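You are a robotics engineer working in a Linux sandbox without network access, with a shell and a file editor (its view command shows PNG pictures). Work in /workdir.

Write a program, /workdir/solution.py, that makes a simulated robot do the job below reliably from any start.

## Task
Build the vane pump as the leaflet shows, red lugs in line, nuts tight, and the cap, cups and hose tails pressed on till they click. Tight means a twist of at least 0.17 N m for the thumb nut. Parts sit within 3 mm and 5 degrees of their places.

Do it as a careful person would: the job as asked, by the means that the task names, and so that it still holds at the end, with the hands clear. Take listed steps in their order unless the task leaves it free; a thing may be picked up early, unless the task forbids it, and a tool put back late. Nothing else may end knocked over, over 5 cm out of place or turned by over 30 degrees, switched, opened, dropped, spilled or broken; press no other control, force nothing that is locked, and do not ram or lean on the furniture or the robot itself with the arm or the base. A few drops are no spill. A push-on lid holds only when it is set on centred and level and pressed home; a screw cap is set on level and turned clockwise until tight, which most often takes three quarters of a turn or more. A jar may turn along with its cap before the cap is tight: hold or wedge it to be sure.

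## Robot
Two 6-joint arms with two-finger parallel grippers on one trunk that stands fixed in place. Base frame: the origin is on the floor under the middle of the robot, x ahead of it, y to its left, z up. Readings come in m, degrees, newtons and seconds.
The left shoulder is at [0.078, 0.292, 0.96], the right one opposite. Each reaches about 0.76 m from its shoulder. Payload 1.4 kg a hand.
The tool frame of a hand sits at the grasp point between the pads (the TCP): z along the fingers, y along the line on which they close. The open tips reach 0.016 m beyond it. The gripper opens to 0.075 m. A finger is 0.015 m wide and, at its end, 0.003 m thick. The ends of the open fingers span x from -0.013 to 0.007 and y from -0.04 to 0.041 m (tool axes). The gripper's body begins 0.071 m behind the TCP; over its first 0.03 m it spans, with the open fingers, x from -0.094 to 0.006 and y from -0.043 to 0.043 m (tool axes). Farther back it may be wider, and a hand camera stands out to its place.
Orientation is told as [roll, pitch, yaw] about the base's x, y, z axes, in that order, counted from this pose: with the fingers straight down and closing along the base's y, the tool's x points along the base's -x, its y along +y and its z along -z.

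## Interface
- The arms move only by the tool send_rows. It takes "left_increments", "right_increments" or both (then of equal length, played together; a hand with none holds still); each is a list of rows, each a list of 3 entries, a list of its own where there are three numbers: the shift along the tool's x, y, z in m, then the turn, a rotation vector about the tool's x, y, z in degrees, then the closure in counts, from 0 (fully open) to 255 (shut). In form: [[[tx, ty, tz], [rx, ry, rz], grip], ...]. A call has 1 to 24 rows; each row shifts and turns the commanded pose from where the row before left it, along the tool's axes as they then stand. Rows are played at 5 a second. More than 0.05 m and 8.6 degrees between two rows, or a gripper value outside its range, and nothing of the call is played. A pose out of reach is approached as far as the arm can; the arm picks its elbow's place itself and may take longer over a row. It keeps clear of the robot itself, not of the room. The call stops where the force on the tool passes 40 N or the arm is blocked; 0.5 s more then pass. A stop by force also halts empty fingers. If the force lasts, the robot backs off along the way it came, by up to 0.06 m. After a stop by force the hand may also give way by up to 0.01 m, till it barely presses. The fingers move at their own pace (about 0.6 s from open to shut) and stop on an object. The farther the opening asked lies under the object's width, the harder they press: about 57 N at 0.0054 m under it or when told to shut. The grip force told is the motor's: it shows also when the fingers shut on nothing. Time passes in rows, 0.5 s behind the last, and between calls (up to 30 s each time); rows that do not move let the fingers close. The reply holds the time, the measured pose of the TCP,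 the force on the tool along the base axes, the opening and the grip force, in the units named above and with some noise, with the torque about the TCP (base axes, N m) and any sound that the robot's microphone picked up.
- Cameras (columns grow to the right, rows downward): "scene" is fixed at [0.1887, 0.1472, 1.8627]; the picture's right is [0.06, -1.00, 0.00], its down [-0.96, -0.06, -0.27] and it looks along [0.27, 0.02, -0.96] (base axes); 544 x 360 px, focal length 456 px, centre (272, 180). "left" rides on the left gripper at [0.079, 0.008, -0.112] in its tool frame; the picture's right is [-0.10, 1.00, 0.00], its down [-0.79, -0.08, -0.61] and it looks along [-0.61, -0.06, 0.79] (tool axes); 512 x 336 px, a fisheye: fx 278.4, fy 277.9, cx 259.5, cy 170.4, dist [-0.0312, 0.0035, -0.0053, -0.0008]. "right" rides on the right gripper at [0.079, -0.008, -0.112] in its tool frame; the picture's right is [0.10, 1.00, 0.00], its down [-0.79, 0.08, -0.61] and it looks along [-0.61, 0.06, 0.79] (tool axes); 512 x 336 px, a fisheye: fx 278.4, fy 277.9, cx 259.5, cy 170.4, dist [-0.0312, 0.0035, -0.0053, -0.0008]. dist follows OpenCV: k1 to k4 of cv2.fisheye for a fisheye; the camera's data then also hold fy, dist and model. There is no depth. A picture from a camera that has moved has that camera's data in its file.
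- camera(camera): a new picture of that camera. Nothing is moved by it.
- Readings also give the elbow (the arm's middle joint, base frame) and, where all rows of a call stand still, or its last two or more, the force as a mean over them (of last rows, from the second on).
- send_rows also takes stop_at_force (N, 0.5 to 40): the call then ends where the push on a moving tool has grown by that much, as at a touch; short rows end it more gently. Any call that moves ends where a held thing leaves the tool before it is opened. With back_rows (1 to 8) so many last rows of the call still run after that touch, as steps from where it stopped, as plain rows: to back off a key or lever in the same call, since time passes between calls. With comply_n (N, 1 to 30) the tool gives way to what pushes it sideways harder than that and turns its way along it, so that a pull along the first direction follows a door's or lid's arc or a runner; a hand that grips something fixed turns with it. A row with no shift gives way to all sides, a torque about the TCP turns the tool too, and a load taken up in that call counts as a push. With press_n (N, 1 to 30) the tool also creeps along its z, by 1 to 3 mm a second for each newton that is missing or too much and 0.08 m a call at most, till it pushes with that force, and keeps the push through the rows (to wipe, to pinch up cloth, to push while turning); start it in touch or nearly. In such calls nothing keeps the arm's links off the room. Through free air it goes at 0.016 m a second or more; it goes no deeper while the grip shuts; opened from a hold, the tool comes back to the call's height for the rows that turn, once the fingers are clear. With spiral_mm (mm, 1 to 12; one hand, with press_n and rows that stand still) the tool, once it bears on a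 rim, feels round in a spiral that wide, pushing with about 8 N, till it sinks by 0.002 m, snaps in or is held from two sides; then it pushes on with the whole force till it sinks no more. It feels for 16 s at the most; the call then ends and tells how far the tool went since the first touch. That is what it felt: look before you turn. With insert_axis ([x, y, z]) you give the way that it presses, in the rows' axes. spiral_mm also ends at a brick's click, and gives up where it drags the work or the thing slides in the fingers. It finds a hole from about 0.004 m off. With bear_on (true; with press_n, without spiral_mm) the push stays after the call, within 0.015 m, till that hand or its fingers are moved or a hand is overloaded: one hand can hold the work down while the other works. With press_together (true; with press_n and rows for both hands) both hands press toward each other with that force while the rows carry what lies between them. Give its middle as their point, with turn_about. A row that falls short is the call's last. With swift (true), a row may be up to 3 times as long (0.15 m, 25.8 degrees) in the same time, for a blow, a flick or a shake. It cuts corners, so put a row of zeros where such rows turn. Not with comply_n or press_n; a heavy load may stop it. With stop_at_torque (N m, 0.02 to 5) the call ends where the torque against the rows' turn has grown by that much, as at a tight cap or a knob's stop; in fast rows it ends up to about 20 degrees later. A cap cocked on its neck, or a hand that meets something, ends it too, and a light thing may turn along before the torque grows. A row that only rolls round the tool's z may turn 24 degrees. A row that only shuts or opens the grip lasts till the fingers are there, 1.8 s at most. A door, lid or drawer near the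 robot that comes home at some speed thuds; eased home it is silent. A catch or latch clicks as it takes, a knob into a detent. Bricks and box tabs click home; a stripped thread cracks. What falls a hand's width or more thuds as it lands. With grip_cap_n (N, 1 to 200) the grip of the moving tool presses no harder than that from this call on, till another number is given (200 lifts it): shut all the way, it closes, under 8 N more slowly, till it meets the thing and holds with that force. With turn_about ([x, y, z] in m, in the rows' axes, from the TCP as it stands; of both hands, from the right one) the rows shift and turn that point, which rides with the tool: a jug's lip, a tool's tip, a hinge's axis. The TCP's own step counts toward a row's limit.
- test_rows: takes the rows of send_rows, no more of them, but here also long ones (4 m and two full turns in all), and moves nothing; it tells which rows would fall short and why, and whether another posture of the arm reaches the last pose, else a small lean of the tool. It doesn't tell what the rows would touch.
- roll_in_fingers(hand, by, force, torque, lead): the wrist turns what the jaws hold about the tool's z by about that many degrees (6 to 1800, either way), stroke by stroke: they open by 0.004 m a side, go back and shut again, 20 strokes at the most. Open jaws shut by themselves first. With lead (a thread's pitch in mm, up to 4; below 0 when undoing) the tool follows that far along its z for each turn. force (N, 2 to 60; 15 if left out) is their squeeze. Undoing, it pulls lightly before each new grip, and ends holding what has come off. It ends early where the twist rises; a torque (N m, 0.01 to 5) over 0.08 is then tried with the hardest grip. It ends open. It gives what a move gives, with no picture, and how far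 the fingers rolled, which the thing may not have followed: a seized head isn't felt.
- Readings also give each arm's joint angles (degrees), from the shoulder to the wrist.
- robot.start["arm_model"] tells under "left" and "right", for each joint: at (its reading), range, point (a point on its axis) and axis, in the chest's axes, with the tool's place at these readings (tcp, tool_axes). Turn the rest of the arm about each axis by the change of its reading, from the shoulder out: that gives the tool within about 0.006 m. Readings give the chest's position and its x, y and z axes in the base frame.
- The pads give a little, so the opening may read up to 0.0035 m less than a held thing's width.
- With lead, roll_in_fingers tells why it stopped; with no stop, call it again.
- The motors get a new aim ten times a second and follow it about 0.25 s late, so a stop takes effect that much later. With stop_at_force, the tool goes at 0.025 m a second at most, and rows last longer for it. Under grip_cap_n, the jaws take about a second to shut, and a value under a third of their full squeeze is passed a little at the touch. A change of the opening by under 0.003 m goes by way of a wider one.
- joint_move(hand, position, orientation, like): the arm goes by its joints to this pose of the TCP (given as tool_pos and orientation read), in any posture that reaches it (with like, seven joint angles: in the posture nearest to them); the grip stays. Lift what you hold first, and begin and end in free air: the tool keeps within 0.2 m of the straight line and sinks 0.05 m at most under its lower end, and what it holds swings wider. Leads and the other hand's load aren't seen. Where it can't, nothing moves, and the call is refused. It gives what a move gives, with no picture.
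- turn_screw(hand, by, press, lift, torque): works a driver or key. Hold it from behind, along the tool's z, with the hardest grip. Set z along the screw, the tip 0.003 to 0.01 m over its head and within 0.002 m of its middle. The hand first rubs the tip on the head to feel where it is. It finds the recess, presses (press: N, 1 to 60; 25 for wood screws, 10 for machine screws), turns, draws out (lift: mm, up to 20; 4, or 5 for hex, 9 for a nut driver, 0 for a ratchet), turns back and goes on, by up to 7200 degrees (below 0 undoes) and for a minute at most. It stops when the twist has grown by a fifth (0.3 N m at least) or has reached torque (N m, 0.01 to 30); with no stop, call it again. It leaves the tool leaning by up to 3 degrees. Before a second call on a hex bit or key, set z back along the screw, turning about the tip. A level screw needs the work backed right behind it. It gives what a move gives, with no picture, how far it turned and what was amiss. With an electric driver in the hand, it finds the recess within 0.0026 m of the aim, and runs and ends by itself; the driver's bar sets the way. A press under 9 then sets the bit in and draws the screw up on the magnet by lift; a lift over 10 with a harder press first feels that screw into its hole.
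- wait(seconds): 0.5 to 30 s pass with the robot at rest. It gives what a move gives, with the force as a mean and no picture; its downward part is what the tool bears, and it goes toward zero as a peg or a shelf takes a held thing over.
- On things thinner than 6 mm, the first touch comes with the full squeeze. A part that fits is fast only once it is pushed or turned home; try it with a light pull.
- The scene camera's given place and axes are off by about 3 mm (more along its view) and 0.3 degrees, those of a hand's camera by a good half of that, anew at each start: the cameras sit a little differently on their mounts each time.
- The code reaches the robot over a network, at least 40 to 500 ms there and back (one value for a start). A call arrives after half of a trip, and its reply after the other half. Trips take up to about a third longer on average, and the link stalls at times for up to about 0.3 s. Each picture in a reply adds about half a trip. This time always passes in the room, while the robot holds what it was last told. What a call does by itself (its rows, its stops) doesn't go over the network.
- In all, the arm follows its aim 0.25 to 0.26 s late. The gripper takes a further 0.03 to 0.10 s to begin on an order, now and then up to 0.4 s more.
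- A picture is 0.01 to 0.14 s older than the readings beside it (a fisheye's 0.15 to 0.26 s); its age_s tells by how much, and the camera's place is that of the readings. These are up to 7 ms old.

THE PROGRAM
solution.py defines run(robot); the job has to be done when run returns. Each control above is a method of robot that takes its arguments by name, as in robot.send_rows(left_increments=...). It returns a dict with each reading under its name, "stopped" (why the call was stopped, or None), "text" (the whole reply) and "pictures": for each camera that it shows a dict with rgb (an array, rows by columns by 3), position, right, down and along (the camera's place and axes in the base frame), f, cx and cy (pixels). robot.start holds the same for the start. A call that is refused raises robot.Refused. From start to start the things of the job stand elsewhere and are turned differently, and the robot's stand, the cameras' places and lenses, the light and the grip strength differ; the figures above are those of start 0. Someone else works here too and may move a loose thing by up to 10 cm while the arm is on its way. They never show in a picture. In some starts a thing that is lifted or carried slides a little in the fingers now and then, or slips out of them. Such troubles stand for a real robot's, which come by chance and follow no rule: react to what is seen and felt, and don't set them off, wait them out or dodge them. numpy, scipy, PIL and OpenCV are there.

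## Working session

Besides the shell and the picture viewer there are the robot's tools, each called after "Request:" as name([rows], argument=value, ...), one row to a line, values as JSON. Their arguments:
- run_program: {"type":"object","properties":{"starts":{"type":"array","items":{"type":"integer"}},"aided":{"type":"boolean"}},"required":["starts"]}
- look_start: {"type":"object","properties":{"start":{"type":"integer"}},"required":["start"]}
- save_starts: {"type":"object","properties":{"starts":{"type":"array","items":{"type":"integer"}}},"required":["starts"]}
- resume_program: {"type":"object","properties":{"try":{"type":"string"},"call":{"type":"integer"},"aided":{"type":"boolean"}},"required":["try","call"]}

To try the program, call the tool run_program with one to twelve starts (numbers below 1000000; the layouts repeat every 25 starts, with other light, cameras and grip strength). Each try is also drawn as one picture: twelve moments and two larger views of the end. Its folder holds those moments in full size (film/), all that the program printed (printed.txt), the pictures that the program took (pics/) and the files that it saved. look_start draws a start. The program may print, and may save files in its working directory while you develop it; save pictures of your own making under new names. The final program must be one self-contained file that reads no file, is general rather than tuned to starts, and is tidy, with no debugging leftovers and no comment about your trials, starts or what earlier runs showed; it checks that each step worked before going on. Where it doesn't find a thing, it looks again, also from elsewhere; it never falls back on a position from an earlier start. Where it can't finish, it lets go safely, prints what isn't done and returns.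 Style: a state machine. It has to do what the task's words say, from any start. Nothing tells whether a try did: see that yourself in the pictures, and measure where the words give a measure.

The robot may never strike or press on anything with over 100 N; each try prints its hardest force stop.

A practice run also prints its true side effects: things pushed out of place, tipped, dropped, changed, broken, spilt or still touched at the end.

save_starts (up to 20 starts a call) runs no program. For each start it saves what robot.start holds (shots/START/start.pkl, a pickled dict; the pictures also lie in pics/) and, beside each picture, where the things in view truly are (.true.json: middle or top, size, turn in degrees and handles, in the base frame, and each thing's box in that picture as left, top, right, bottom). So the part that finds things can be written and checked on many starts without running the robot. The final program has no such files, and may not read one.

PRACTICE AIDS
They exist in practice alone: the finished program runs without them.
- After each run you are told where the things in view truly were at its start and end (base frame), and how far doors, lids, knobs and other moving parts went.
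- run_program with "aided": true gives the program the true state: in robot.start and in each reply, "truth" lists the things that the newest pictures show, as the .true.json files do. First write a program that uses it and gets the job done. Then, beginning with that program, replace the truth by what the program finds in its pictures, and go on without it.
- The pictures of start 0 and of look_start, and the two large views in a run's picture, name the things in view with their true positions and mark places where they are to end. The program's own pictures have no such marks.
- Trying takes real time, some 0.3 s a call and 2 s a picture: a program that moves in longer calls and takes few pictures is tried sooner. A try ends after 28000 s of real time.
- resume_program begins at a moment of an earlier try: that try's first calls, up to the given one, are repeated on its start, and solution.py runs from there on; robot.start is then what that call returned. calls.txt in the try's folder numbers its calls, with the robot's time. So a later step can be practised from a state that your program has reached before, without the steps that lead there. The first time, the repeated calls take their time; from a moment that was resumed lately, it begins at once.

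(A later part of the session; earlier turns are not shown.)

```bash
cd /workdir && cat src/40_cal.py src/45_find.py src/47_things.py
```

```text
# ---------------------------------------------------------------- learning where the hands truly are

class Calibration:
    """Finds the pump's place and both arms' misreadings from the hand cameras' views of the pump."""

    SIZES = np.r_[FLAW_SIZES, 0.1, 0.1, 0.1, 0.3, 0.3, 0.4]
    EACH = len(SIZES)

    def __init__(self, arms, pump):
        self.arms, self.views = arms, []
        self.prior = np.r_[np.tile(np.r_[USUAL_FLAWS, np.zeros(6)], 2), pump[:2, 3] / MM, heading(pump[:, 0])]
        self.firmness = np.diag(np.r_[self.SIZES, self.SIZES, 50, 50, 10] ** -2.0)
        self.values, self.covariance = self.prior.copy(), np.linalg.inv(self.firmness)

    def pump_of(self, values):
        return pose([values[-3] * MM, values[-2] * MM, TABLE], turn("z", values[-1]))

    @property
    def pump(self):
        return self.pump_of(self.values)

    def share_of(self, arm, values):
        """An arm's flaws and its camera's place."""
        own = values[self.EACH * self.arms.index(arm):][:self.EACH]
        return own[:-6], twisted(arm.first_mount, own[-6:], arm.first_mount[:3, 3])

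    def seen_pump(self, arm, q, values):
        """The pump's pose in the camera's axes."""
        flaws, mount = self.share_of(arm, values)
        return inverse(flawed_pose(arm.side, q, flaws) @ mount) @ self.pump_of(values)

    def linearised(self, arm, reading):
        q, first = joint_angles(arm.side, reading), self.EACH * self.arms.index(arm)
        here, rates = self.seen_pump(arm, q, self.values), np.zeros((6, len(self.values)))
        for i in [*range(first, first + self.EACH), -3, -2, -1]:
            moved = self.seen_pump(arm, q, self.values + 0.01 * np.eye(len(self.values))[i])
            rates[:, i] = twist_between(here, moved, np.zeros(3)) / 0.01
        return here, rates

    def doubt(self, picture):
        """Covariance of the pump's pose about the camera, as this picture will show it."""
        rates, axes = self.linearised(picture.arm, picture.reading)[1], np.kron(np.eye(2), picture.eye[:3, :3])
        return axes @ rates @ self.covariance @ rates.T @ axes.T + spread([0.25] * 3, [1.0] * 3)

    def add(self, picture, fit):
        axes = np.kron(np.eye(2), picture.eye[:3, :3])
        noise = axes.T @ np.linalg.inv(fit.information) @ axes * 4 + spread([0.07] * 3, [0.3] * 3)
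        self.views.append({"arm": picture.arm, "reading": picture.reading, "weight": np.linalg.inv(noise),
                           "seen": inverse(picture.eye) @ fit.pose, "at": self.values + 99})
        for _ in range(3):
            self.solve()
        for arm in self.arms:
            arm.errors, arm.mount = self.share_of(arm, self.values)

    def learn(self, picture, shape, blockers=()):
        """Fits the pump's shape to a picture and takes that in; None where it is not seen well."""
        picture.arm.place(picture)
        if share_shown(picture, shape, self.pump) < 0.3:
            return None
        fit = locate(picture, shape, self.pump, self.doubt(picture), blockers)
        if fit.support < 0.6:
            return None
        self.add(picture, fit)
        return fit

    def solve(self):
        firmness, pull = self.firmness.copy(), self.firmness @ (self.prior - self.values)
        for view in self.views:
            if np.abs(view["at"] - self.values).max() > 2:
                here, view["rates"] = self.linearised(view["arm"], view["reading"])
                view["at"], view["miss"] = self.values, twist_between(here, view["seen"], np.zeros(3))
                view.setdefault("fresh", True)
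            miss = view["miss"] - view["rates"] @ (self.values - view["at"])
            trust = 1.0 if view["fresh"] else 1 / (1 + miss @ view["weight"] @ miss / 25)
            view["fresh"] = False
            firmness += trust * view["rates"].T @ view["weight"] @ view["rates"]
            pull += trust * view["rates"].T @ view["weight"] @ miss
        self.covariance = np.linalg.inv(firmness)
        self.values = self.values + self.covariance @ pull


def locate(picture, shape, expected, doubt, blockers=()):
    """The best fit of a large shape whose pose about the camera is in doubt by this covariance."""
    eye = picture.eye[:3, 3]
    loose = math.sqrt(np.diag(doubt)[:3].max()) + math.sqrt(np.diag(doubt)[3:].max()) / 4
    starts = [(1.0, expected)]
    if loose > 0.8:
        turns = (0,) if loose < 1.5 else (-5, -2.5, 0, 2.5, 5)
        starts = [found for a in turns for found in best_shifts(
            picture, shape, turned_about(expected, turn("z", a), expected[:3, 3]), min(50, int(15 * loose)), blockers,
            blur=1.5)]
    starts = sorted(starts, key=lambda found: -found[0])[:3]
    fits = [Fit(picture, shape, expected, doubt * 4, eye, start, blockers, 6) for _, start in starts]
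    return Fit(picture, shape, expected, doubt * 16, eye, max(fits, key=lambda fit: fit.support).pose, blockers)


# ---------------------------------------------------------------- finding the pump

CELL = 2.5 * MM
BENCH = np.float32(np.mgrid[0.14:0.92:CELL, -0.66:0.74:CELL, TABLE:1].transpose(1, 2, 3, 0)[:, :, 0])


def cells_around(reach):
    """The offsets, in mm, of the bench's cells up to so many mm from one of them."""
    count = math.ceil(reach * MM / CELL)
    return np.moveaxis(np.mgrid[-count:count + 1, -count:count + 1], 0, -1) * CELL / MM


def on_bench(picture, image, z=TABLE):
    """An image laid on the bench's grid, and where the picture shows that grid."""
    pixels = picture.project(BENCH + UP * (z - TABLE))
    return read(image, pixels), picture.shows(pixels)


def learn_wood(arm, pictures):
    """Takes the bench's colour in this arm's camera as the measure of all other colours."""
    within_reach = np.linalg.norm(BENCH[..., :2] - [0.5, 0], axis=-1) < 0.4
    own = [picture for picture in pictures if picture.arm is arm]
    colours = np.concatenate([rgb[shown & within_reach] for rgb, shown in (on_bench(p, p.rgb) for p in own)])
    arm.wood = arm.wood + own[0].hues_of(np.median(colours, 0))
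    for picture in own:
        arm.place(picture)


def pump_guesses(pictures):
    """Poses at which the pump's blue base may lie, the likeliest first."""
    blue, seen = np.zeros(BENCH.shape[:2], np.float32), np.ones(BENCH.shape[:2], np.float32)
    for picture in pictures:
        colours, shown = on_bench(picture, picture.rgb, TABLE + DECK * MM)
        blue += shown * (np.abs(picture.hues_of(colours) - [0.76, 0, -0.2]) < [0.15, 0.1, 0.6]).all(-1)
        seen += shown
    guesses = []
    for yaw in range(-90, 90, 10):
        local = np.abs(cells_around(160) @ turn("z", yaw)[:2, :2])
        deck = (local < [62, 115]).all(-1) * 2.0 - (local < [85, 138]).all(-1)
        score = cv2.filter2D(blue / seen, -1, deck)
        guesses.append((score.max(), yaw, BENCH[np.unravel_index(score.argmax(), score.shape)]))
    return [pose(middle, turn("z", yaw + half)) for _, yaw, middle in sorted(guesses, key=lambda g: -g[0])[:3]
            for half in (0, 180)]


def share_shown(picture, shape, T):
    return picture.shows(picture.project(carry(T, shape.samples(UP)[0]))).mean()


def find_pump(arms, pictures):
    """A calibration from all these pictures, or None where they do not show the pump."""
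    shape, tried = BASE, []
    for rank, guess in itertools.product(range(3), pump_guesses(pictures)):
        picture = sorted(pictures, key=lambda p: -share_shown(p, shape, guess) ** 2 / math.dist(p.eye[:3, 3], guess[:3, 3]))[rank]
        tried.append((locate(picture, shape, guess, spread([3] * 3, [15] * 3)), picture))
        if tried[-1][0].support > 0.72:
            break
    fit, first = max(tried, key=lambda entry: entry[0].support)
    if fit.support < 0.55:
        return None
    calibration = Calibration(arms, fit.pose)
    calibration.add(first, fit)
    near = [p for p in pictures if p is not first and math.dist(p.eye[:3, 3], fit.pose[:3, 3]) < 0.48]
    near.sort(key=lambda p: math.dist(p.eye[:3, 3], fit.pose[:3, 3]) / max(share_shown(p, shape, fit.pose), 0.01))
    for _ in range(2):
        near = [picture for picture in near if not calibration.learn(picture, shape)]
    return calibration


# ---------------------------------------------------------------- finding the parts

class Thing:
    """A loose part where it was seen last, and how well it was seen."""

    def __init__(self, kind, T, score=0.0):
        self.kind, self.pose, self.score = kind, T, score

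    @property
    def middle(self):
        return carry(self.pose, self.kind.middle)

    @property
    def rest(self):
        """Which of its kind's ways to rest it is nearest to."""
        return int(np.argmax([rest[2, :3] @ self.pose[2, :3] for rest in self.kind.rests]))

    @property
    def solid(self):
        return self.kind.shape, self.pose

    def overlaps(self, other):
        return math.dist(self.middle[:2], other.middle[:2]) < 0.8 * (self.kind.radius + other.kind.radius) + 3 * MM

    def spread(self, slide, yaw):
        """Covariance of its pose as it rests, about its middle."""
        turns = self.kind.period or abs(self.pose[2, 2]) < 0.5
        return spread([0.3, 0.3, yaw if turns else 0.01], [slide, slide, min(slide, 1.5)])

    def settled(self, T):
        """The same part, level, where this pose puts it."""
        yaw = math.degrees(to_rotvec(T[:3, :3] @ self.pose[:3, :3].T)[2])
        turned = turned_about(self.pose, turn("z", yaw), self.middle)
        return Thing(self.kind, shifted(turned, carry(T, self.kind.middle) - self.middle), self.score)


def paint_at(picture, pixels, paint):
    return float(paint_share(picture.hues_of(read(picture.rgb, pixels[None])), paint).mean()) if len(pixels) else 0.0


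def paint_match(picture, thing, blockers=()):
    """How well the part's upper side shows its colours; None where it is mostly hidden."""
    matches, eye = [], picture.eye[:3, 3]
    for paint, skin in thing.kind.skins[thing.rest]:
        points = carry(thing.pose, skin)
        shown = picture.shows(picture.project(points)) & ~thing.kind.shape.hides(skin, carry(inverse(thing.pose), eye), -MM)
        for shape, T in blockers:
            shown &= ~shape.hides(carry(inverse(T), points), carry(inverse(T), eye))
        if shown.mean() > 0.3:
            matches.append(paint_at(picture, picture.project(points[shown]), paint))
        elif not matches:
            return None
    return matches[0] * (0.7 + 0.3 * matches[-1])


def paint_beyond(picture, thing):
    """How much of what lies just outside the part's outline has its colour too."""
    hull = cv2.convexHull(np.float32(picture.project(carry(thing.pose, thing.kind.points))))[:, 0]
    ahead = np.roll(hull, -1, 0) - hull
    weights = np.cumsum(np.linalg.norm(ahead, axis=1))
    sides = np.searchsorted(weights, (np.arange(32) + 0.5) / 32 * weights[-1])
    pixels = hull[sides] + ahead[sides] / 2 + 3 * unit(ahead[sides])[:, ::-1] * [1, -1]
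    return paint_at(picture, pixels[picture.shows(pixels)], thing.kind.paint)


def near(solids, point, reach=0.2):
    return [(shape, T) for shape, T in solids if math.dist(T[:2, 3], point[:2]) < reach]


def glimpse(picture, thing, slide, yaw, blockers=()):
    """Looks for a part within some mm and degrees of its expected pose: the part as seen and the fit."""
    shape, middle = thing.kind.shape, thing.middle
    reach = round(2 * slide * MM * picture.focal[0] / math.dist(picture.eye[:3, 3], middle))
    starts = [T for _, T in best_shifts(picture, shape, thing.pose, reach, blockers, 2)] if reach > 3 else [None]
    found = []
    for start in starts:
        fit = Fit(picture, shape, thing.pose, thing.spread(slide, yaw), middle, start, blockers)
        seen = thing.settled(fit.pose)
        seen.score = fit.support * (paint_match(picture, seen, blockers) or 0.0) ** 0.5
        found.append((seen, fit))
    return max(found, key=lambda entry: entry[0].score - 0.02 * entry[1].surprise)


def height_seen(picture, seat, pump, blockers):
    """How many mm over its seat a part shows, and how clearly."""
    found, goal = [], pump @ seat.place
    for height in np.arange(0, seat.mouths[0] + 3, 2.5):
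        thing = Thing(seat.kind, shifted(goal, UP * height * MM))
        fit = Fit(picture, seat.kind.shape, thing.pose, spread([0.7, 0.7, 1], [0.4, 0.4, 1]), thing.middle, None, blockers, 3)
        paint = paint_match(picture, Thing(seat.kind, fit.pose), blockers)
        found.append((fit.support * (0.5 if paint is None else paint ** 0.5), (fit.pose - goal)[2, 3] / MM))
    dbg("   heights", " ".join("%.1f:%.2f" % each[::-1] for each in found))
    return max(found)[::-1]


def peaks_of(score, apart, least, count):
    """The cells of a map's highest peaks."""
    size = 2 * round(apart * MM / CELL) + 1
    cells = np.argwhere((score >= cv2.dilate(score, np.ones((size, size)))) & (score > least))
    return [tuple(cell) for cell in cells[np.argsort(-score[tuple(cells.T)])][:count]]


class Overview:
    """What several pictures together show at each of some heights over the bench."""

    HEIGHTS = np.array([8, 17, 27, 37])

    def __init__(self, pictures, tall=()):
        self.pictures = pictures
        self.paints = np.zeros((len(self.HEIGHTS), *BENCH.shape[:2], len(PAINTS)), np.float32)
        self.edges = np.zeros((*BENCH.shape[:2], 2), np.float32)
        self.weights = np.zeros(self.paints.shape[:3], np.float32)
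        for picture in map(copy.copy, pictures):
            hues = picture.hues_of(cv2.GaussianBlur(picture.rgb, (0, 0), 0.7))
            shares = np.stack([paint_share(hues, paint) for paint in PAINTS], -1)
            for shape, T in tall:
                for piece in shape.pieces():
                    picture.hide(carry(T, piece), 1)
            for k, height in enumerate(self.HEIGHTS):
                points = BENCH + np.float32(UP * height * MM)
                pixels = cv2.resize(np.float32(picture.project(cv2.resize(points, None, fx=0.25, fy=0.25))), BENCH.shape[1::-1])
                weight = picture.shows(pixels) * np.float32(0.01 / ((points - picture.eye[:3, 3]) ** 2).sum(-1) ** 2)
                self.paints[k] += cv2.remap(shares, pixels, None, cv2.INTER_LINEAR) * weight[..., None]
                self.weights[k] += weight
                if height == Stand.TOP:
                    self.edges += edge_field(read(picture.tones, pixels), 0.05) * cv2.erode(weight, None)[..., None]
        self.paints /= self.weights[..., None] + 1e-4
        self.edges /= self.weights[list(self.HEIGHTS).index(Stand.TOP), ..., None] + 1e-4
        self.bare = self.plane("wood", 0) > 0.55

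    def views_of(self, point, count):
        """The nearest pictures that show this point."""
        showing = [picture for picture in self.pictures if picture.shows(picture.project(point))]
        return sorted(showing, key=lambda picture: math.dist(picture.eye[:3, 3], point))[:count]

    def plane(self, paint, height):
        return np.ascontiguousarray(self.paints[np.abs(self.HEIGHTS - height / MM).argmin(), ..., list(PAINTS).index(paint)])

    def stand(self, stand):
        """The pose of a wooden block, found by its upper edges and what it holds, or None."""
        points, runs, _, weights = (np.concatenate(column) for column in zip(*stand.shape.edges))
        top, guesses = np.abs(points[:, 2] - stand.TOP * MM) < 1e-6, []
        offsets = cells_around(np.linalg.norm(points, axis=1).max() / MM + 3)
        wood = cv2.blur(self.plane("wood", stand.TOP * MM), (25, 25))
        held = [(self.plane(kind.paint, T[2, 3] + 0.7 * kind.height), T[:3, 3]) for kind, T in stand.sockets]
        for R in (turn("z", yaw) for yaw in range(0, 180, 4)):
            kernel = np.zeros(offsets.shape, np.float32)
            cells = np.round((points[top] @ R.T)[:, :2] / CELL).astype(int) + len(offsets) // 2
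            angles = 2 * np.arctan2(*(runs[top] @ R.T).T[1::-1])
            np.add.at(kernel, tuple(cells.T), np.stack([np.cos(angles), -np.sin(angles)], 1) * weights[top, None])
            score = sum(cv2.filter2D(self.edges[..., k], -1, kernel[..., k]) for k in (0, 1)) / weights[top].sum()
            for plane, place in held:
                score += np.roll(plane, -np.round((R @ place)[:2] / CELL).astype(int), (0, 1)) / len(held) / 2
            guesses += [(score[cell] * wood[cell], pose(BENCH[cell], R)) for cell in peaks_of(score * wood, 20, 0.1, 2)]
        found = []
        for (_, T), half in itertools.product(sorted(guesses, key=lambda guess: -guess[0])[:5], (0, 180)):
            fits = [Fit(picture, stand.shape, T @ at(0, 0, 0, half), spread([0.3, 0.3, 3], [3, 3, 1.5]))
                    for picture in self.views_of(T[:3, 3], 3)]
            found.append((np.mean([fit.support for fit in fits]), max(fits, key=lambda fit: fit.support * fit.seen).pose))
        support, T = max(found, key=lambda entry: entry[0], default=(0, None))
        return pose([*T[:2, 3], TABLE], turn("z", heading(T[:, 0]))) if support > 0.45 else None

    def guesses(self, kind, stands, where, count):
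        """Where a part of this kind may rest, by its colour: for each place, the part in its different turns."""
        floor = np.zeros(BENCH.shape[:2])
        for stand, T in stands:
            floor[(np.abs(carry(inverse(T), BENCH)[..., :2]) < stand.half).all(-1)] = stand.TOP * MM
            yield from ([Thing(kind, T @ place, 0.08)] for each, place in stand.sockets
                        if each is kind and where[cell_of((T @ place)[:3, 3])])
        distance = np.linalg.norm(cells_around(kind.radius / MM + 20), axis=-1)
        for rest, ((_, skin), *_) in zip(kind.rests, kind.skins):
            skin = carry(rest, skin)
            radii = np.hypot(*skin[:, :2].T) / MM
            inside = (distance <= min(radii.max(), kind.radius / MM) + 0.5) & (distance >= radii.min() - 2)
            outside = np.abs(distance - radii.max() - 9) < 4
            score = sum((floor == level) * cv2.filter2D(self.plane(kind.paint, skin[:, 2].mean() + level), -1,
                                                        inside / inside.sum() - outside / outside.sum())
                        for level in np.unique(floor)) * where
            period = kind.period or (1 if rest[2, 2] ** 2 > 0.5 else 180 if kind.flips else 360)
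            for cell in peaks_of(score, kind.radius / MM + 4, max(0.08, 0.4 * score.max()), count):
                yield [Thing(kind, pose(BENCH[cell] + UP * floor[cell], turn("z", yaw)) @ rest, 0.03 * rest[2, 2] ** 3)
                       for yaw in range(0, period, 12)]

    def judged(self, turns, blockers):
        """The best of these guesses at one part, refined and scored in the nearest pictures."""
        blockers, best = near(blockers, turns[0].middle), Thing(turns[0].kind, turns[0].pose)
        views = list(itertools.islice((picture for picture in self.views_of(best.middle, 8)
                                       if share_shown(picture, *best.solid) > 0.7
                                       and paint_match(picture, best, blockers) is not None), 3))
        if len(turns) > 1:
            turns.sort(key=lambda thing: -sum(best_shifts(picture, *thing.solid, 4)[0][0] * (paint_match(picture, thing) or 0)
                                              for picture in views[:2]))
        for guess in turns[:2] if views else ():
            seen = [glimpse(picture, guess, 3, 6, blockers)[0] for picture in views]
            scores = [each.score * (1 - paint_beyond(picture, each)) for picture, each in zip(views, seen)]
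            thing = seen[int(np.argmax(scores))]
            thing.score = float(np.mean(scores)) + guess.score
            best = max(best, thing, key=lambda each: each.score)
        return best

    def things(self, kinds, stands, solids, where, around):
        """Looks in these cells for one part of each kind listed, the large ones first, preferring those around a point."""
        found = []
        for kind in sorted(set(kinds), key=lambda kind: (-kind.radius, kind.name)):
            guesses = self.guesses(kind, stands, where & ~covered([thing.solid for thing in found], 2), 2 * kinds.count(kind) + 4)
            own, judged = [], [self.judged(turns, solids) for turns in guesses]
            for thing in judged:
                thing.score -= max(math.dist(thing.middle, around) - 0.38, 0)
            for thing in sorted(judged, key=lambda thing: -thing.score):
                if thing.score > 0.3 and not any(thing.overlaps(other) for other in own):
                    own.append(thing)
            found += own[:kinds.count(kind)]
            self.spare = getattr(self, "spare", []) + own[kinds.count(kind):]  # dbg
        return found


def cell_of(point):
    return tuple(np.clip(np.round((point - BENCH[0, 0])[:2] / CELL).astype(int), 0, np.array(BENCH.shape[:2]) - 1))


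def widened(cells, margin):
    return cv2.distanceTransform(np.uint8(~cells), cv2.DIST_L2, 3) <= margin * MM / CELL


def covered(solids, margin):
    """The bench's cells within some mm of these solids."""
    cells = np.zeros(BENCH.shape[:2], np.uint8)
    for shape, T in solids:
        for piece in shape.pieces():
            corners = (carry(T, piece) - BENCH[0, 0])[:, 1::-1] / CELL
            cv2.fillConvexPoly(cells, cv2.convexHull(np.round(corners * 8).astype(np.int32)), 1, shift=3)
    return widened(cells > 0, margin)
```

```bash
cd /workdir && cat src/50_plan.py src/60_hand.py
```

```text
# ---------------------------------------------------------------- room for the hand

class Relief:
    """Heights over the bench on a millimetre grid, widened sideways by each of four margins."""

    MARGINS, CORNER, SIZE = (1, 3, 7, 14), np.array([0.0, -0.8, TABLE]), (1050, 1700)

    def __init__(self, solids, clutter):
        self.layers = np.zeros((len(self.MARGINS), *self.SIZE), np.uint8)
        pieces = [(carry(T, piece) - self.CORNER) / MM for shape, T in solids for piece in shape.pieces()]
        for piece in sorted(pieces, key=lambda piece: piece[:, 2].max()):
            hull = cv2.convexHull(np.round(piece[:, [1, 0]] * 8).astype(np.int32))
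            top = int(np.clip(round(piece[:, 2].max()), 0, 255))
            for layer, margin in zip(self.layers, self.MARGINS):
                cv2.fillConvexPoly(layer, hull, top, shift=3)
                cv2.polylines(layer, [hull], True, top, 2 * margin, shift=3)
        onto = np.c_[np.eye(2) * CELL, (BENCH[0, 0] - self.CORNER)[1::-1]] / MM
        for layer, margin in zip(self.layers, self.MARGINS):
            wide = cv2.dilate(clutter, np.ones((2 * round(margin * MM / CELL) + 1,) * 2))
            np.maximum(layer, cv2.warpAffine(wide, onto, self.SIZE[::-1], borderMode=cv2.BORDER_REPLICATE), out=layer)

    def depths(self, poses, points):
        """For each margin and pose, how many mm the deepest of these points lies under the relief."""
        R, offset = np.float32(poses[:, :3, :3]), np.float32((poses[:, :3, 3:] - self.CORNER[:, None]) / MM)
        x, y, z = np.moveaxis(R @ np.float32(points.T / MM) + offset, 1, 0)
        cells = (np.clip(x + 0.5, 0, self.SIZE[0] - 1).astype(np.int32) * self.SIZE[1]
                 + np.clip(y + 0.5, 0, self.SIZE[1] - 1).astype(np.int32))
        return np.array([(layer.ravel()[cells] - z).max(1) for layer in self.layers])


def box_points(xs, ys, zs, spacing):
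    axes = [np.linspace(a, b, math.ceil((b - a) / spacing) + 1) for a, b in (xs, ys, zs)]
    grid = np.stack(np.meshgrid(*axes), -1).reshape(-1, 3)
    return grid[((grid == grid.min(0)) | (grid == grid.max(0))).any(1)]


@functools.lru_cache(maxsize=None)
def hand_points(side, opening):
    """Points on the outside of the hand, in the tool's frame."""
    finger = [(x, y, 14.05 - 0.367 * x) for x in (-6.4, -2, 3, 7.5) for y in (0, 3)]
    for z in (*range(10, -30, -5), *range(-32, -70, -8)):
        back, thickness = -6.4 + 0.675 * (z - 16.4), np.interp(z, [-62, -50, -12, 12], [26, 23.5, 7.7, 3])
        finger += list(box_points((back, 8), (0, thickness), (z, z), 6 if z > -30 else 9))
    parts = [finger_points(finger, sign, opening) for sign in (1, -1)]
    parts += [box_points((-94, 8), (-46, 46), (-112, -68), 13), box_points((-86, 0), (-42, 42), (-205, -125), 21),
              carry(nominal_mount(side), box_points((-17, 17), (-12, 12), (-25, 1), 9) * MM) / MM,
              box_points((16, 56), (-15, 15), (-130, -112), 15)]
    return np.concatenate(parts) * MM


def tool_costs(arm, relief, tools, openings, most_lift=0.0, lift_cost=0.0, rise=40):
    """How awkward each of these tool poses is, and by how many mm it must be raised to be clear."""
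    costs, lifts = np.full(len(tools), np.inf), np.zeros(len(tools))
    level = np.flatnonzero((np.abs(tools[:, 2, 1]) < 0.2) & (tools[:, 2, 2] < -0.4))
    q, above = arm.rough_joints(tools[level]), tools[level]
    above[:, 2, 3] += rise * MM
    high = arm.rough_joints(above)
    room, bend = np.minimum(joint_room(q), joint_room(high)), np.minimum(q, high)[:, 2] - LOWEST[2]
    lean = np.degrees(np.arctan2(-tools[level, 2, 0], -tools[level, 2, 2]))
    across = np.maximum(-SIGN[arm.side] * tools[level, 1, 3] - 0.05, 0) / 0.1
    strain = (((lean - 15) / 30) ** 2 + ((q[:, 4] - 90) / 45) ** 2 + (q[:, 5] / 110) ** 2 + across ** 2
              + np.maximum(1 - room / 15, 0) ** 2 * 2 + np.maximum(1 - bend / 35, 0) ** 2 * 2)
    openings = np.broadcast_to(openings, len(tools))[level]
    for opening in np.unique(openings):
        chosen = (openings == opening) & (room > 0)
        needs = np.maximum(relief.depths(tools[level[chosen]], hand_points(arm.side, opening)) + 1, 0)
        options = np.where(needs <= most_lift, needs * lift_cost + [[5], [2], [0.6], [0]], np.inf)
        costs[level[chosen]] = strain[chosen] + options.min(0)
        lifts[level[chosen]] = np.take_along_axis(needs, options.argmin(0)[None], 0)[0]
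    return costs, lifts


# ---------------------------------------------------------------- what is where

PLATFORM = Shape().prism(rectangle(0, 178, -800, 800), 0, 140), pose(UP * TABLE)


class Bench:
    """The pump as far as it is built, the loose parts, and all else on the bench."""

    def __init__(self, calibration, pictures):
        self.calibration, self.fitted, self.things, self.stands = calibration, [], [], []
        self.pump_shape, overview = base_shape(), Overview(pictures, self.pump_solids())
        self.find_stands(overview)
        self.bare = overview.bare | covered(self.solids(), 10)
        self.top = ~widened(~widened(self.bare, 60), 57)
        self.find_things(overview, self.top)
        self.bare = (self.bare | covered(self.solids(), 25)) & self.top
        self.clutter = self.clutter_heights()

    def clutter_heights(self):
        """Whatever hides the wood may rise as a leaflet leans, or as a wall where no wood lies before it."""
        hidden = cv2.morphologyEx(np.uint8(~self.bare), cv2.MORPH_OPEN, np.ones((5, 5))) > 0
        rows = np.arange(len(hidden))[:, None]
        last_wood = np.maximum.accumulate(np.where(hidden, -1, rows))
        heights = np.where(hidden & (last_wood >= 0), 20 + 1.43 * (rows - last_wood) * CELL / MM, 0)
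        return np.uint8(np.minimum(np.where(hidden.mean(0) > 0.95, 255, heights), 255))

    @property
    def pump(self):
        return self.calibration.pump

    def pump_solids(self, pump=None):
        pump = self.pump if pump is None else pump
        return [(BASE, pump)] + [(seat.kind.shape, pump @ seat.place) for seat in self.fitted]

    def solids(self, but=None):
        return (self.pump_solids() + [(stand.shape, T) for stand, T in self.stands]
                + [thing.solid for thing in self.things if thing is not but])

    def relief(self, but=None):
        return Relief(self.solids(but) + [PLATFORM], self.clutter)

    def fit(self, seat):
        self.fitted.append(seat)
        self.pump_shape.add(seat.kind.shape, seat.place)

    def find_stands(self, overview):
        self.stands = [(stand, T) for stand in (HOLDER, RACK) if (T := overview.stand(stand)) is not None]

    def find_things(self, overview, where):
        kinds, self.things = [seat.kind for seat in SEATS[len(self.fitted):]], []
        self.things = overview.things(kinds, self.stands, self.solids(), where & ~covered([(BASE, self.pump)], 2), self.pump[:3, 3])

    def renew(self, pictures):
        """Finds all loose things anew, away from what else has lain on the bench from the start."""
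        overview = Overview(pictures, self.pump_solids())
        self.find_stands(overview)
        self.find_things(overview, self.top & (self.clutter == 0))

    def spots(self, kind):
        """Free places at which a part can be set down."""
        free = self.bare & ~covered(self.solids(), 0)
        room = cv2.distanceTransform(np.pad(np.uint8(free), 1), cv2.DIST_L2, 3)[1:-1, 1:-1] * CELL - kind.radius
        score = np.minimum(room, 0.06) - 0.05 * np.linalg.norm(BENCH[..., :2] - [0.38, 0], axis=-1)
        spots = []
        while len(spots) < 8 and (score := np.where(room > 0.03, score, -1)).max() > -1:
            spots.append(np.float64(BENCH[np.unravel_index(score.argmax(), score.shape)]))
            room[np.linalg.norm(BENCH - spots[-1], axis=-1) < 0.08] = 0
        return spots


# ---------------------------------------------------------------- choosing grasps

def opening_for(width, gap):
    return np.minimum(np.round(width + 2 * gap), 75)


class Holds:
    """For each grasp of a part at pose T, the cost of the best of its like poses, that pose and the hand's lift."""

    def __init__(self, arm, relief, kind, T, grasps, openings, *limits, turning=False):
        like = T @ kind.symmetries
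        found = tool_costs(arm, relief, (like[:, None] @ grasps).reshape(-1, 4, 4), np.tile(openings, len(like)), *limits)
        costs, lifts = (values.reshape(len(like), -1) for values in found)
        if turning:
            costs = np.max([np.roll(costs, steps, 0) for steps in range(5)], 0)
        best, each = costs.argmin(0), np.arange(len(grasps))
        self.costs, self.poses, self.lifts = costs[best, each], like[best], lifts[best, each]


class Pick:
    """How to take a part: the arm, the tool's pose, the width gripped and the opening before."""

    def __init__(self, thing, arm, tool, width, opening):
        self.thing, self.arm, self.tool, self.width, self.opening = thing, arm, tool, width, opening

    def follow(self, T):
        """The part has been seen at this pose."""
        self.tool, self.thing.pose = T @ inverse(self.thing.pose) @ self.tool, T


Goal = collections.namedtuple("Goal", "pose lift is_seat")


class Route:
    """The easiest way of a part to its seat, if need be by setting it down and taking it anew."""

    EASY, REGRASP = 8.0, 4.0

    def __init__(self, arms, bench, seat):
        self.arms, self.bench, self.seat, self.kind, self.relief = arms, bench, seat, seat.kind, bench.relief()
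        self.direct = np.array([self.at_seat(arm, self.kind.grasps, self.kind.widths).costs for arm in arms])
        self.direct[:, self.kind.shallow | (self.kind.widths < self.kind.widths[0])] = np.inf

    def at_seat(self, arm, grasps, widths):
        return Holds(arm, self.relief, self.kind, self.bench.pump @ self.seat.place, grasps, opening_for(widths, 2.5),
                     self.seat.drop, 0.1, self.seat.mouths[0] + 20, turning=self.seat.hold == "thread")

    def at_rest(self, arm, relief, T, gap):
        most_lift = 4.0 if T[2, 2] ** 2 > 0.5 else 7.5
        holds = Holds(arm, relief, self.kind, T, self.kind.grasps, opening_for(self.kind.widths, gap), most_lift, 0.5, 30)
        holds.costs += 3 * self.kind.shallow
        return holds

    def stops(self):
        """Poses in which the part can be set down, the costs from there on, and with them those of each grasp."""
        poses = [pose(spot, turn("z", yaw)) @ rest for spot in self.bench.spots(self.kind) for rest in self.kind.rests
                 for yaw in range(0, self.kind.period or (1 if rest[2, 2] ** 2 > 0.5 else 360), 45)]
        costs = np.array([[self.at_rest(arm, self.relief, T, 9).costs for arm in self.arms] for T in poses])
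        costs, onward = costs.reshape(-1, *self.direct.shape), self.direct
        for _ in range(3):
            values = (costs + onward).min((1, 2)) + self.REGRASP
            onward = np.minimum(self.direct, (costs + values[:, None, None]).min(0, initial=np.inf))
        return poses, values, onward

    def start(self):
        """The best pick, or None."""
        picks = []
        for thing in (thing for thing in self.bench.things if thing.kind is self.kind):
            relief = self.bench.relief(thing)
            picks += [(thing, k, gap, self.at_rest(arm, relief, thing.pose, gap), extra)
                      for k, arm in enumerate(self.arms) for gap, extra in ((9, 0), (4, 1.5))]
        if not picks:
            return None
        totals = np.array([holds.costs + extra + self.direct[k] for _, k, _, holds, extra in picks])
        if totals.min() > self.EASY:
            totals = np.array([holds.costs + extra + self.stops[2][k] for _, k, _, holds, extra in picks])
        best, g = np.unravel_index(totals.argmin(), totals.shape)
        thing, k, gap, holds, _ = picks[best]
        self.note = (totals.min(), holds.costs[g], self.direct[k][g], holds.lifts[g])  # dbg
        if np.isinf(totals.min()):
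            return None
        tool, width = shifted(holds.poses[g] @ self.kind.grasps[g], UP * holds.lifts[g] * MM), self.kind.widths[g]
        return Pick(thing, self.arms[k], tool, width, opening_for(width, gap))

    def destination(self, arm, grasp, width, to_seat=True):
        """The goal for a part that is held like this, or None."""
        grasps, widths = grasp[None], np.array([width])
        options = [(self.at_seat(arm, grasps, widths), 0.0 if to_seat else 99.0)]
        if options[0][0].costs[0] > self.EASY or not to_seat:
            options += [(Holds(arm, self.relief, self.kind, T, grasps, opening_for(widths, 4), 1.5), value)
                        for T, value in zip(*self.stops[:2])]
        totals = [holds.costs[0] + min(value, 80 if k else 99) for k, (holds, value) in enumerate(options)]
        holds = options[np.argmin(totals)][0]
        self.note = np.min(totals), totals[0]  # dbg
        return None if np.isinf(min(totals)) else Goal(holds.poses[0], holds.lifts[0], holds is options[0][0])


# ---------------------------------------------------------------- a part in the fingers

class Load:
    """A part between an arm's fingers; place is its pose in the tool's frame."""

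    def __init__(self, arm, kind, planned, grasp, width):
        """planned is the tool's pose for this grasp; the pads have corrected all of its miss that they can."""
        self.arm, self.kind, self.width = arm, kind, width
        miss = inverse(arm.pose) @ planned
        self.place = pose(miss[:3, 3] * [1, 0, 1], from_rotvec(to_rotvec(miss[:3, :3]) * [0, 1, 0])) @ inverse(grasp)

    @property
    def pose(self):
        return self.arm.pose @ self.place

    @property
    def firm(self):
        return abs(self.arm.width - self.width) < 2.8 and self.arm.squeeze > 5

    def tool_for(self, T):
        return T @ inverse(self.place)

    def bear(self):
        self.arm.weight, self.arm.load_point = self.kind.weight, carry(self.place, self.kind.middle)

    def let_go(self, gap):
        self.arm.weight = 0.0
        self.arm.ease()
        self.arm.open_to(opening_for(self.width, gap))

    def measure(self, picture, looseness):
        """Sees how the part lies in the fingers, also if it has slid; tells how well it was seen."""
        expected, pivot, axes = picture.tool @ self.place, carry(picture.tool, PAD), picture.tool[:3, :3]
        doubt = spread(looseness * np.array([0.7, 3, 2 if self.kind.period else 0.7]), looseness * np.array([1.2, 0.4, 1.2]), axes)
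        fits = [Fit(picture, self.kind.shape, shifted(expected, -UP * slide * MM), doubt, pivot, reach=6)
                for slide in (0, 3, 6, 9)]
        dbg("   held", [f"{f.support:.2f}/{f.seen:.0f}" for f in fits], np.kron(np.eye(2), axes.T) @ twist_between(expected, fits[0].pose, pivot))
        fit = max(fits, key=lambda each: each.support + 0.1 * (each is fits[0]))
        self.place = inverse(picture.tool) @ fit.pose
        return fit.support


# ---------------------------------------------------------------- working a part into its seat

class Insertion:
    """Guides a held part into its seat by feel.

    Its poses are told from the seat: mm toward its low side, across and up, then degrees of tilt, yaw and roll."""

    TOUCH, DRAG = 3.0, 0.7

    def __init__(self, load, seat, goal, pivot, low):
        self.load, self.arm, self.seat, self.goal, self.pivot = load, load.arm, seat, goal, pivot
        self.axes, self.seated = np.stack([low, np.cross(UP, low), UP], 1), load.tool_for(goal)
        self.sense, self.early = 1 if seat.peg else -1, 0.0

    @classmethod
    def easiest(cls, load, seat, pump, goal, relief, rank=0):
        """The way in that leaves the hand most room; the low side had best face the arm."""
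        arm, ways = load.arm, []
        facing = 180 - SIGN[arm.side] * arm.joints_for(load.tool_for(goal))[0]
        lows = [heading(pump[:, 0]) + low for low in seat.lows] if seat.lows else facing + np.arange(0, 360, 45)
        for low, pivot in zip(lows, itertools.cycle(seat.pivots)):
            way = cls(load, seat, goal, carry(pump, [*np.multiply(pivot, MM), seat.place[2, 3]]), flat(low))
            tools = np.array([way.tool(x, 0, seat.mouths[0], seat.tilt) for x in (-4, 4)])
            cost = tool_costs(arm, relief, tools, round(arm.width), rise=12)[0].max()
            ways.append((min(cost, 99) + abs(wrap(low - facing)) / 120, way))
        ways.sort(key=lambda entry: entry[0])
        dbg("   way", [f"{c:.1f}@{wrap(heading(w.axes[:, 0]) - facing):.0f}" for c, w in ways[:3]], arm.joints.round())
        return ways[rank % 2 * (ways[1][0] < ways[0][0] + 4)][1]

    def tool(self, x, y, z, tilt=0.0, yaw=0.0, roll=0.0):
        R = from_rotvec(self.axes @ np.radians([roll, tilt, 0])) @ turn("z", yaw)
        return shifted(turned_about(self.seated, R, self.pivot), self.axes @ [x, y, z] * MM)

    @property
    def now(self):
        twist = twist_between(self.seated, self.arm.pose, self.pivot)
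        return np.r_[twist[3:] @ self.axes, (twist[:3] @ self.axes)[[1, 2, 0]]]

    @property
    def height(self):
        """Of the part over its seat, in mm, going by where it was felt to meet the mouth."""
        return self.now[2] - self.early

    def follow(self, poses, down=0.0, ahead=0.0, across=0.0, point=None):
        """Goes through these poses, pushing the part with so many newtons in all of them or in each."""
        forces = np.stack(np.broadcast_arrays(ahead, across, np.negative(down), np.zeros(len(poses)))[:3], 1) @ self.axes.T
        lever = (self.pivot if point is None else point) - self.seated[:3, 3]
        self.arm.reach([self.arm.joints_for(self.tool(*each)) for each in poses], 0, pushes=np.c_[np.cross(lever, forces), forces])
        if self.arm.stopped or not self.load.firm:
            raise Interrupted(self.arm.stopped)

    def enter(self, mouth, aside):
        """Lands the tilted part short of the mouth, drags it till its low edge catches, and stands it up."""
        tilt, (dx, y), drag = self.seat.tilt, aside, self.sense * self.DRAG * self.TOUCH
        dip, level, start = 4 * math.sin(math.radians(tilt)), mouth + self.early, self.now
        near, far = self.sense * (dx - self.seat.short), self.sense * (dx + min(self.seat.short, 3))
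        rows = [(*start[:2], z) for z in np.arange(start[2] + 7, level + 12, 7)]
        rows += [(near, y, level + z, tilt * share) for z, share in ((13, 0.5), (11, 1), (8, 1), (5, 1), (3, 1), (1.5, 1), (dip, 1))]
        self.follow(rows, [0] * (len(rows) - 1) + [0.8 * self.TOUCH])
        landed = self.now
        self.early = max(landed[2] - dip - mouth, -1.5)
        level = mouth + self.early
        self.follow([(x, y, level + dip, tilt) for x in np.linspace(near, far, 6)[1:]], self.TOUCH, drag * np.array([0.5, 0.8, 1, 1, 1]))
        caught = self.now
        if math.hypot(caught[0] - far, caught[1] - y) < 8:
            far, y = (far + caught[0]) / 2, (y + caught[1]) / 2
            self.follow([(far * share, y, level, tilt * share) for share in (0.66, 0.33, 0)] + [(0, y, level - 1), (0, y, level - 2)],
                        self.TOUCH, drag * np.array([0.8, 0.6, 0.4, 0, 0]))
        dbg("   try", aside, landed[:3] - [0, 0, mouth], caught[:3] - [0, 0, mouth], self.now - [0, 0, mouth, 0, 0, 0])
        return math.hypot(*self.now[:2]) < 7 and self.height < mouth - 2.5

    def sink(self, height, slack, tries=4):
        """Lowers the part to this height, rocking and turning it ever more where it sticks."""
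        stuck, yaw, phases = 0, 0.0, np.arange(1, 9) * math.pi / 4
        while self.height > height + (slack if stuck else 1.5):
            if stuck == tries:
                return False
            x, y, z = self.now[:3]
            rock, twist = 1 + 0.7 * stuck, self.seat.twist * (min(1 + 0.5 * stuck, 2) if stuck else 0.3)
            depths = np.maximum(z - np.arange(1, 9) * (0.5 if stuck else 1.5), height + self.early - 1)
            rows = [(x, y, depth, rock * math.cos(a) * (a < 6), yaw + twist * math.sin(a), rock * math.sin(a))
                    for depth, a in zip(depths, phases)]
            side = 1.5 * max(stuck - 1, 0) * (phases < 6)
            self.follow(rows, 4 + 1.5 * stuck, side * np.cos(2 * phases), side * np.sin(2 * phases), self.goal[:3, 3])
            dbg("   sink", self.now, "h %.1f" % self.height, self.arm.force)
            stuck, yaw = (stuck + 1, yaw) if self.now[2] > z - 1.5 else (0, self.now[4])
        return True

    def press(self):
        """Presses ever harder, rocking a little, till the part clicks home."""
        for newtons in (8, 12, 16, 20, 24):
            if self.arm.clicked:
                break
            x, y, z = self.now[:3]
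            self.follow([(x, y, z, *rock) for rock in ((0, 0, 0), (1, 0, 0), (0, 0, 1), (-1, 0, 0), (0, 0, -1), (0, 0, 0))], newtons)
            dbg("   press", newtons, self.now, "h %.1f" % self.height, self.arm.force, self.arm.clicked)
        return self.arm.clicked

    def unload(self):
        x, y, z = self.now[:3]
        self.follow([(x, y, z + 1)] * 2, [3, 1])

    def holds(self):
        """Whether the part stays down under a light pull."""
        x, y, z, _, yaw, _ = self.now
        self.follow([(x, y, z + 2, 0, yaw)] * 3, [-2, -5, -5])
        dbg("   pull", self.now[:3] - [x, y, z], self.arm.force)
        return self.now[2] < z + 5.5

    def withdraw(self):
        x, y, z, _, yaw, _ = self.now
        self.follow([(x, y, height, 0, yaw) for height in np.arange(z, self.seat.mouths[0] + self.early + 20, 4)] or [self.now])


class Spanner:
    """Runs a nut down its stud and tightens it, in strokes of the whole hand about the stud."""

    SEATED, TIGHT = 0.14, 0.28

    def __init__(self, arm, relief, foot):
        """foot is where the nut's foot lies once it is tight."""
        self.arm, self.foot, self.turned = arm, foot, 0.0
        yaws, options = np.arange(-150, 151, 5), []
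        for lean in range(0, 56, 5):
            self.lean = lean
            costs = tool_costs(arm, relief, np.array([self.tool(yaw, 2) for yaw in yaws]), 30, rise=8)[0]
            options += [(costs[first:first + count].max() / 6 + 30 / count, lean, yaws[first], yaws[first + count - 1])
                        for count in range(7, 30, 2) for first in range(len(yaws) - count)]
        self.cost, self.lean, self.last, self.first = min(options)
        self.shifts = np.zeros((2, 3))

    @property
    def height(self):
        return max(6.0 - self.turned / 360, 0.0)

    def tool(self, yaw, height):
        return pose(self.foot + UP * (19 + height) * MM, hand_axes(yaw, self.lean)) @ pose(-PAD)

    def arc(self, start, end):
        """Joint angles for a swing from one yaw to another."""
        yaws = np.linspace(start, end, math.ceil(abs(end - start) / 8) + 1)
        shares = (yaws - self.last) / (self.first - self.last)
        return [self.arm.joints_for(shifted(self.tool(yaw, self.height), [1 - share, share] @ self.shifts))
                for yaw, share in zip(yaws, shares)]

    @property
    def yaw(self):
        return heading(np.cross(self.arm.pose[:3, 1], UP))

    def stroke(self, start, end, squeeze):
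        """Grips the nut at one yaw and turns it to another; tells the torque that it met."""
        arm = self.arm
        arm.reach(self.arc(self.yaw, start), 1)
        opened = arm.pose
        arm.open_to(0, grip_cap_n=squeeze)
        if abs(arm.width - 21.3) > 2.5:
            raise Interrupted("the nut is not between the fingers")
        drawn = arm.miss(self.tool(start, self.height))
        arm.reach(self.arc(start, end)[1:], 1, pushes=downward(1.0))
        lever = arm.pose[:3, 3] - self.foot
        torque, astray = (arm.torque + np.cross(lever, arm.force))[2], arm.miss(self.tool(end, self.height))
        dbg("   stroke %.0f..%.0f" % (start, end), (opened - self.tool(start, self.height))[:3, 3] / MM, drawn, astray, "lag %.1f tq %.2f (%.2f)" % (self.yaw - end, torque, arm.torque[2]), arm.force, "w %.1f %.0f" % (arm.width, arm.squeeze), "turned %.0f" % self.turned)
        self.turned += start - end
        arm.ease()
        arm.open_to(30)
        return torque

    def tighten(self):
        """Whether the nut ends tight."""
        middle = (self.first + self.last) / 2
        while self.turned < 3200:
            if self.stroke(self.first, self.last, 32) > self.SEATED and self.turned > 1200:
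                for _ in range(3):
                    if self.stroke(middle + 15, middle - 15, 45) > self.TIGHT:
                        return True
        return False
```

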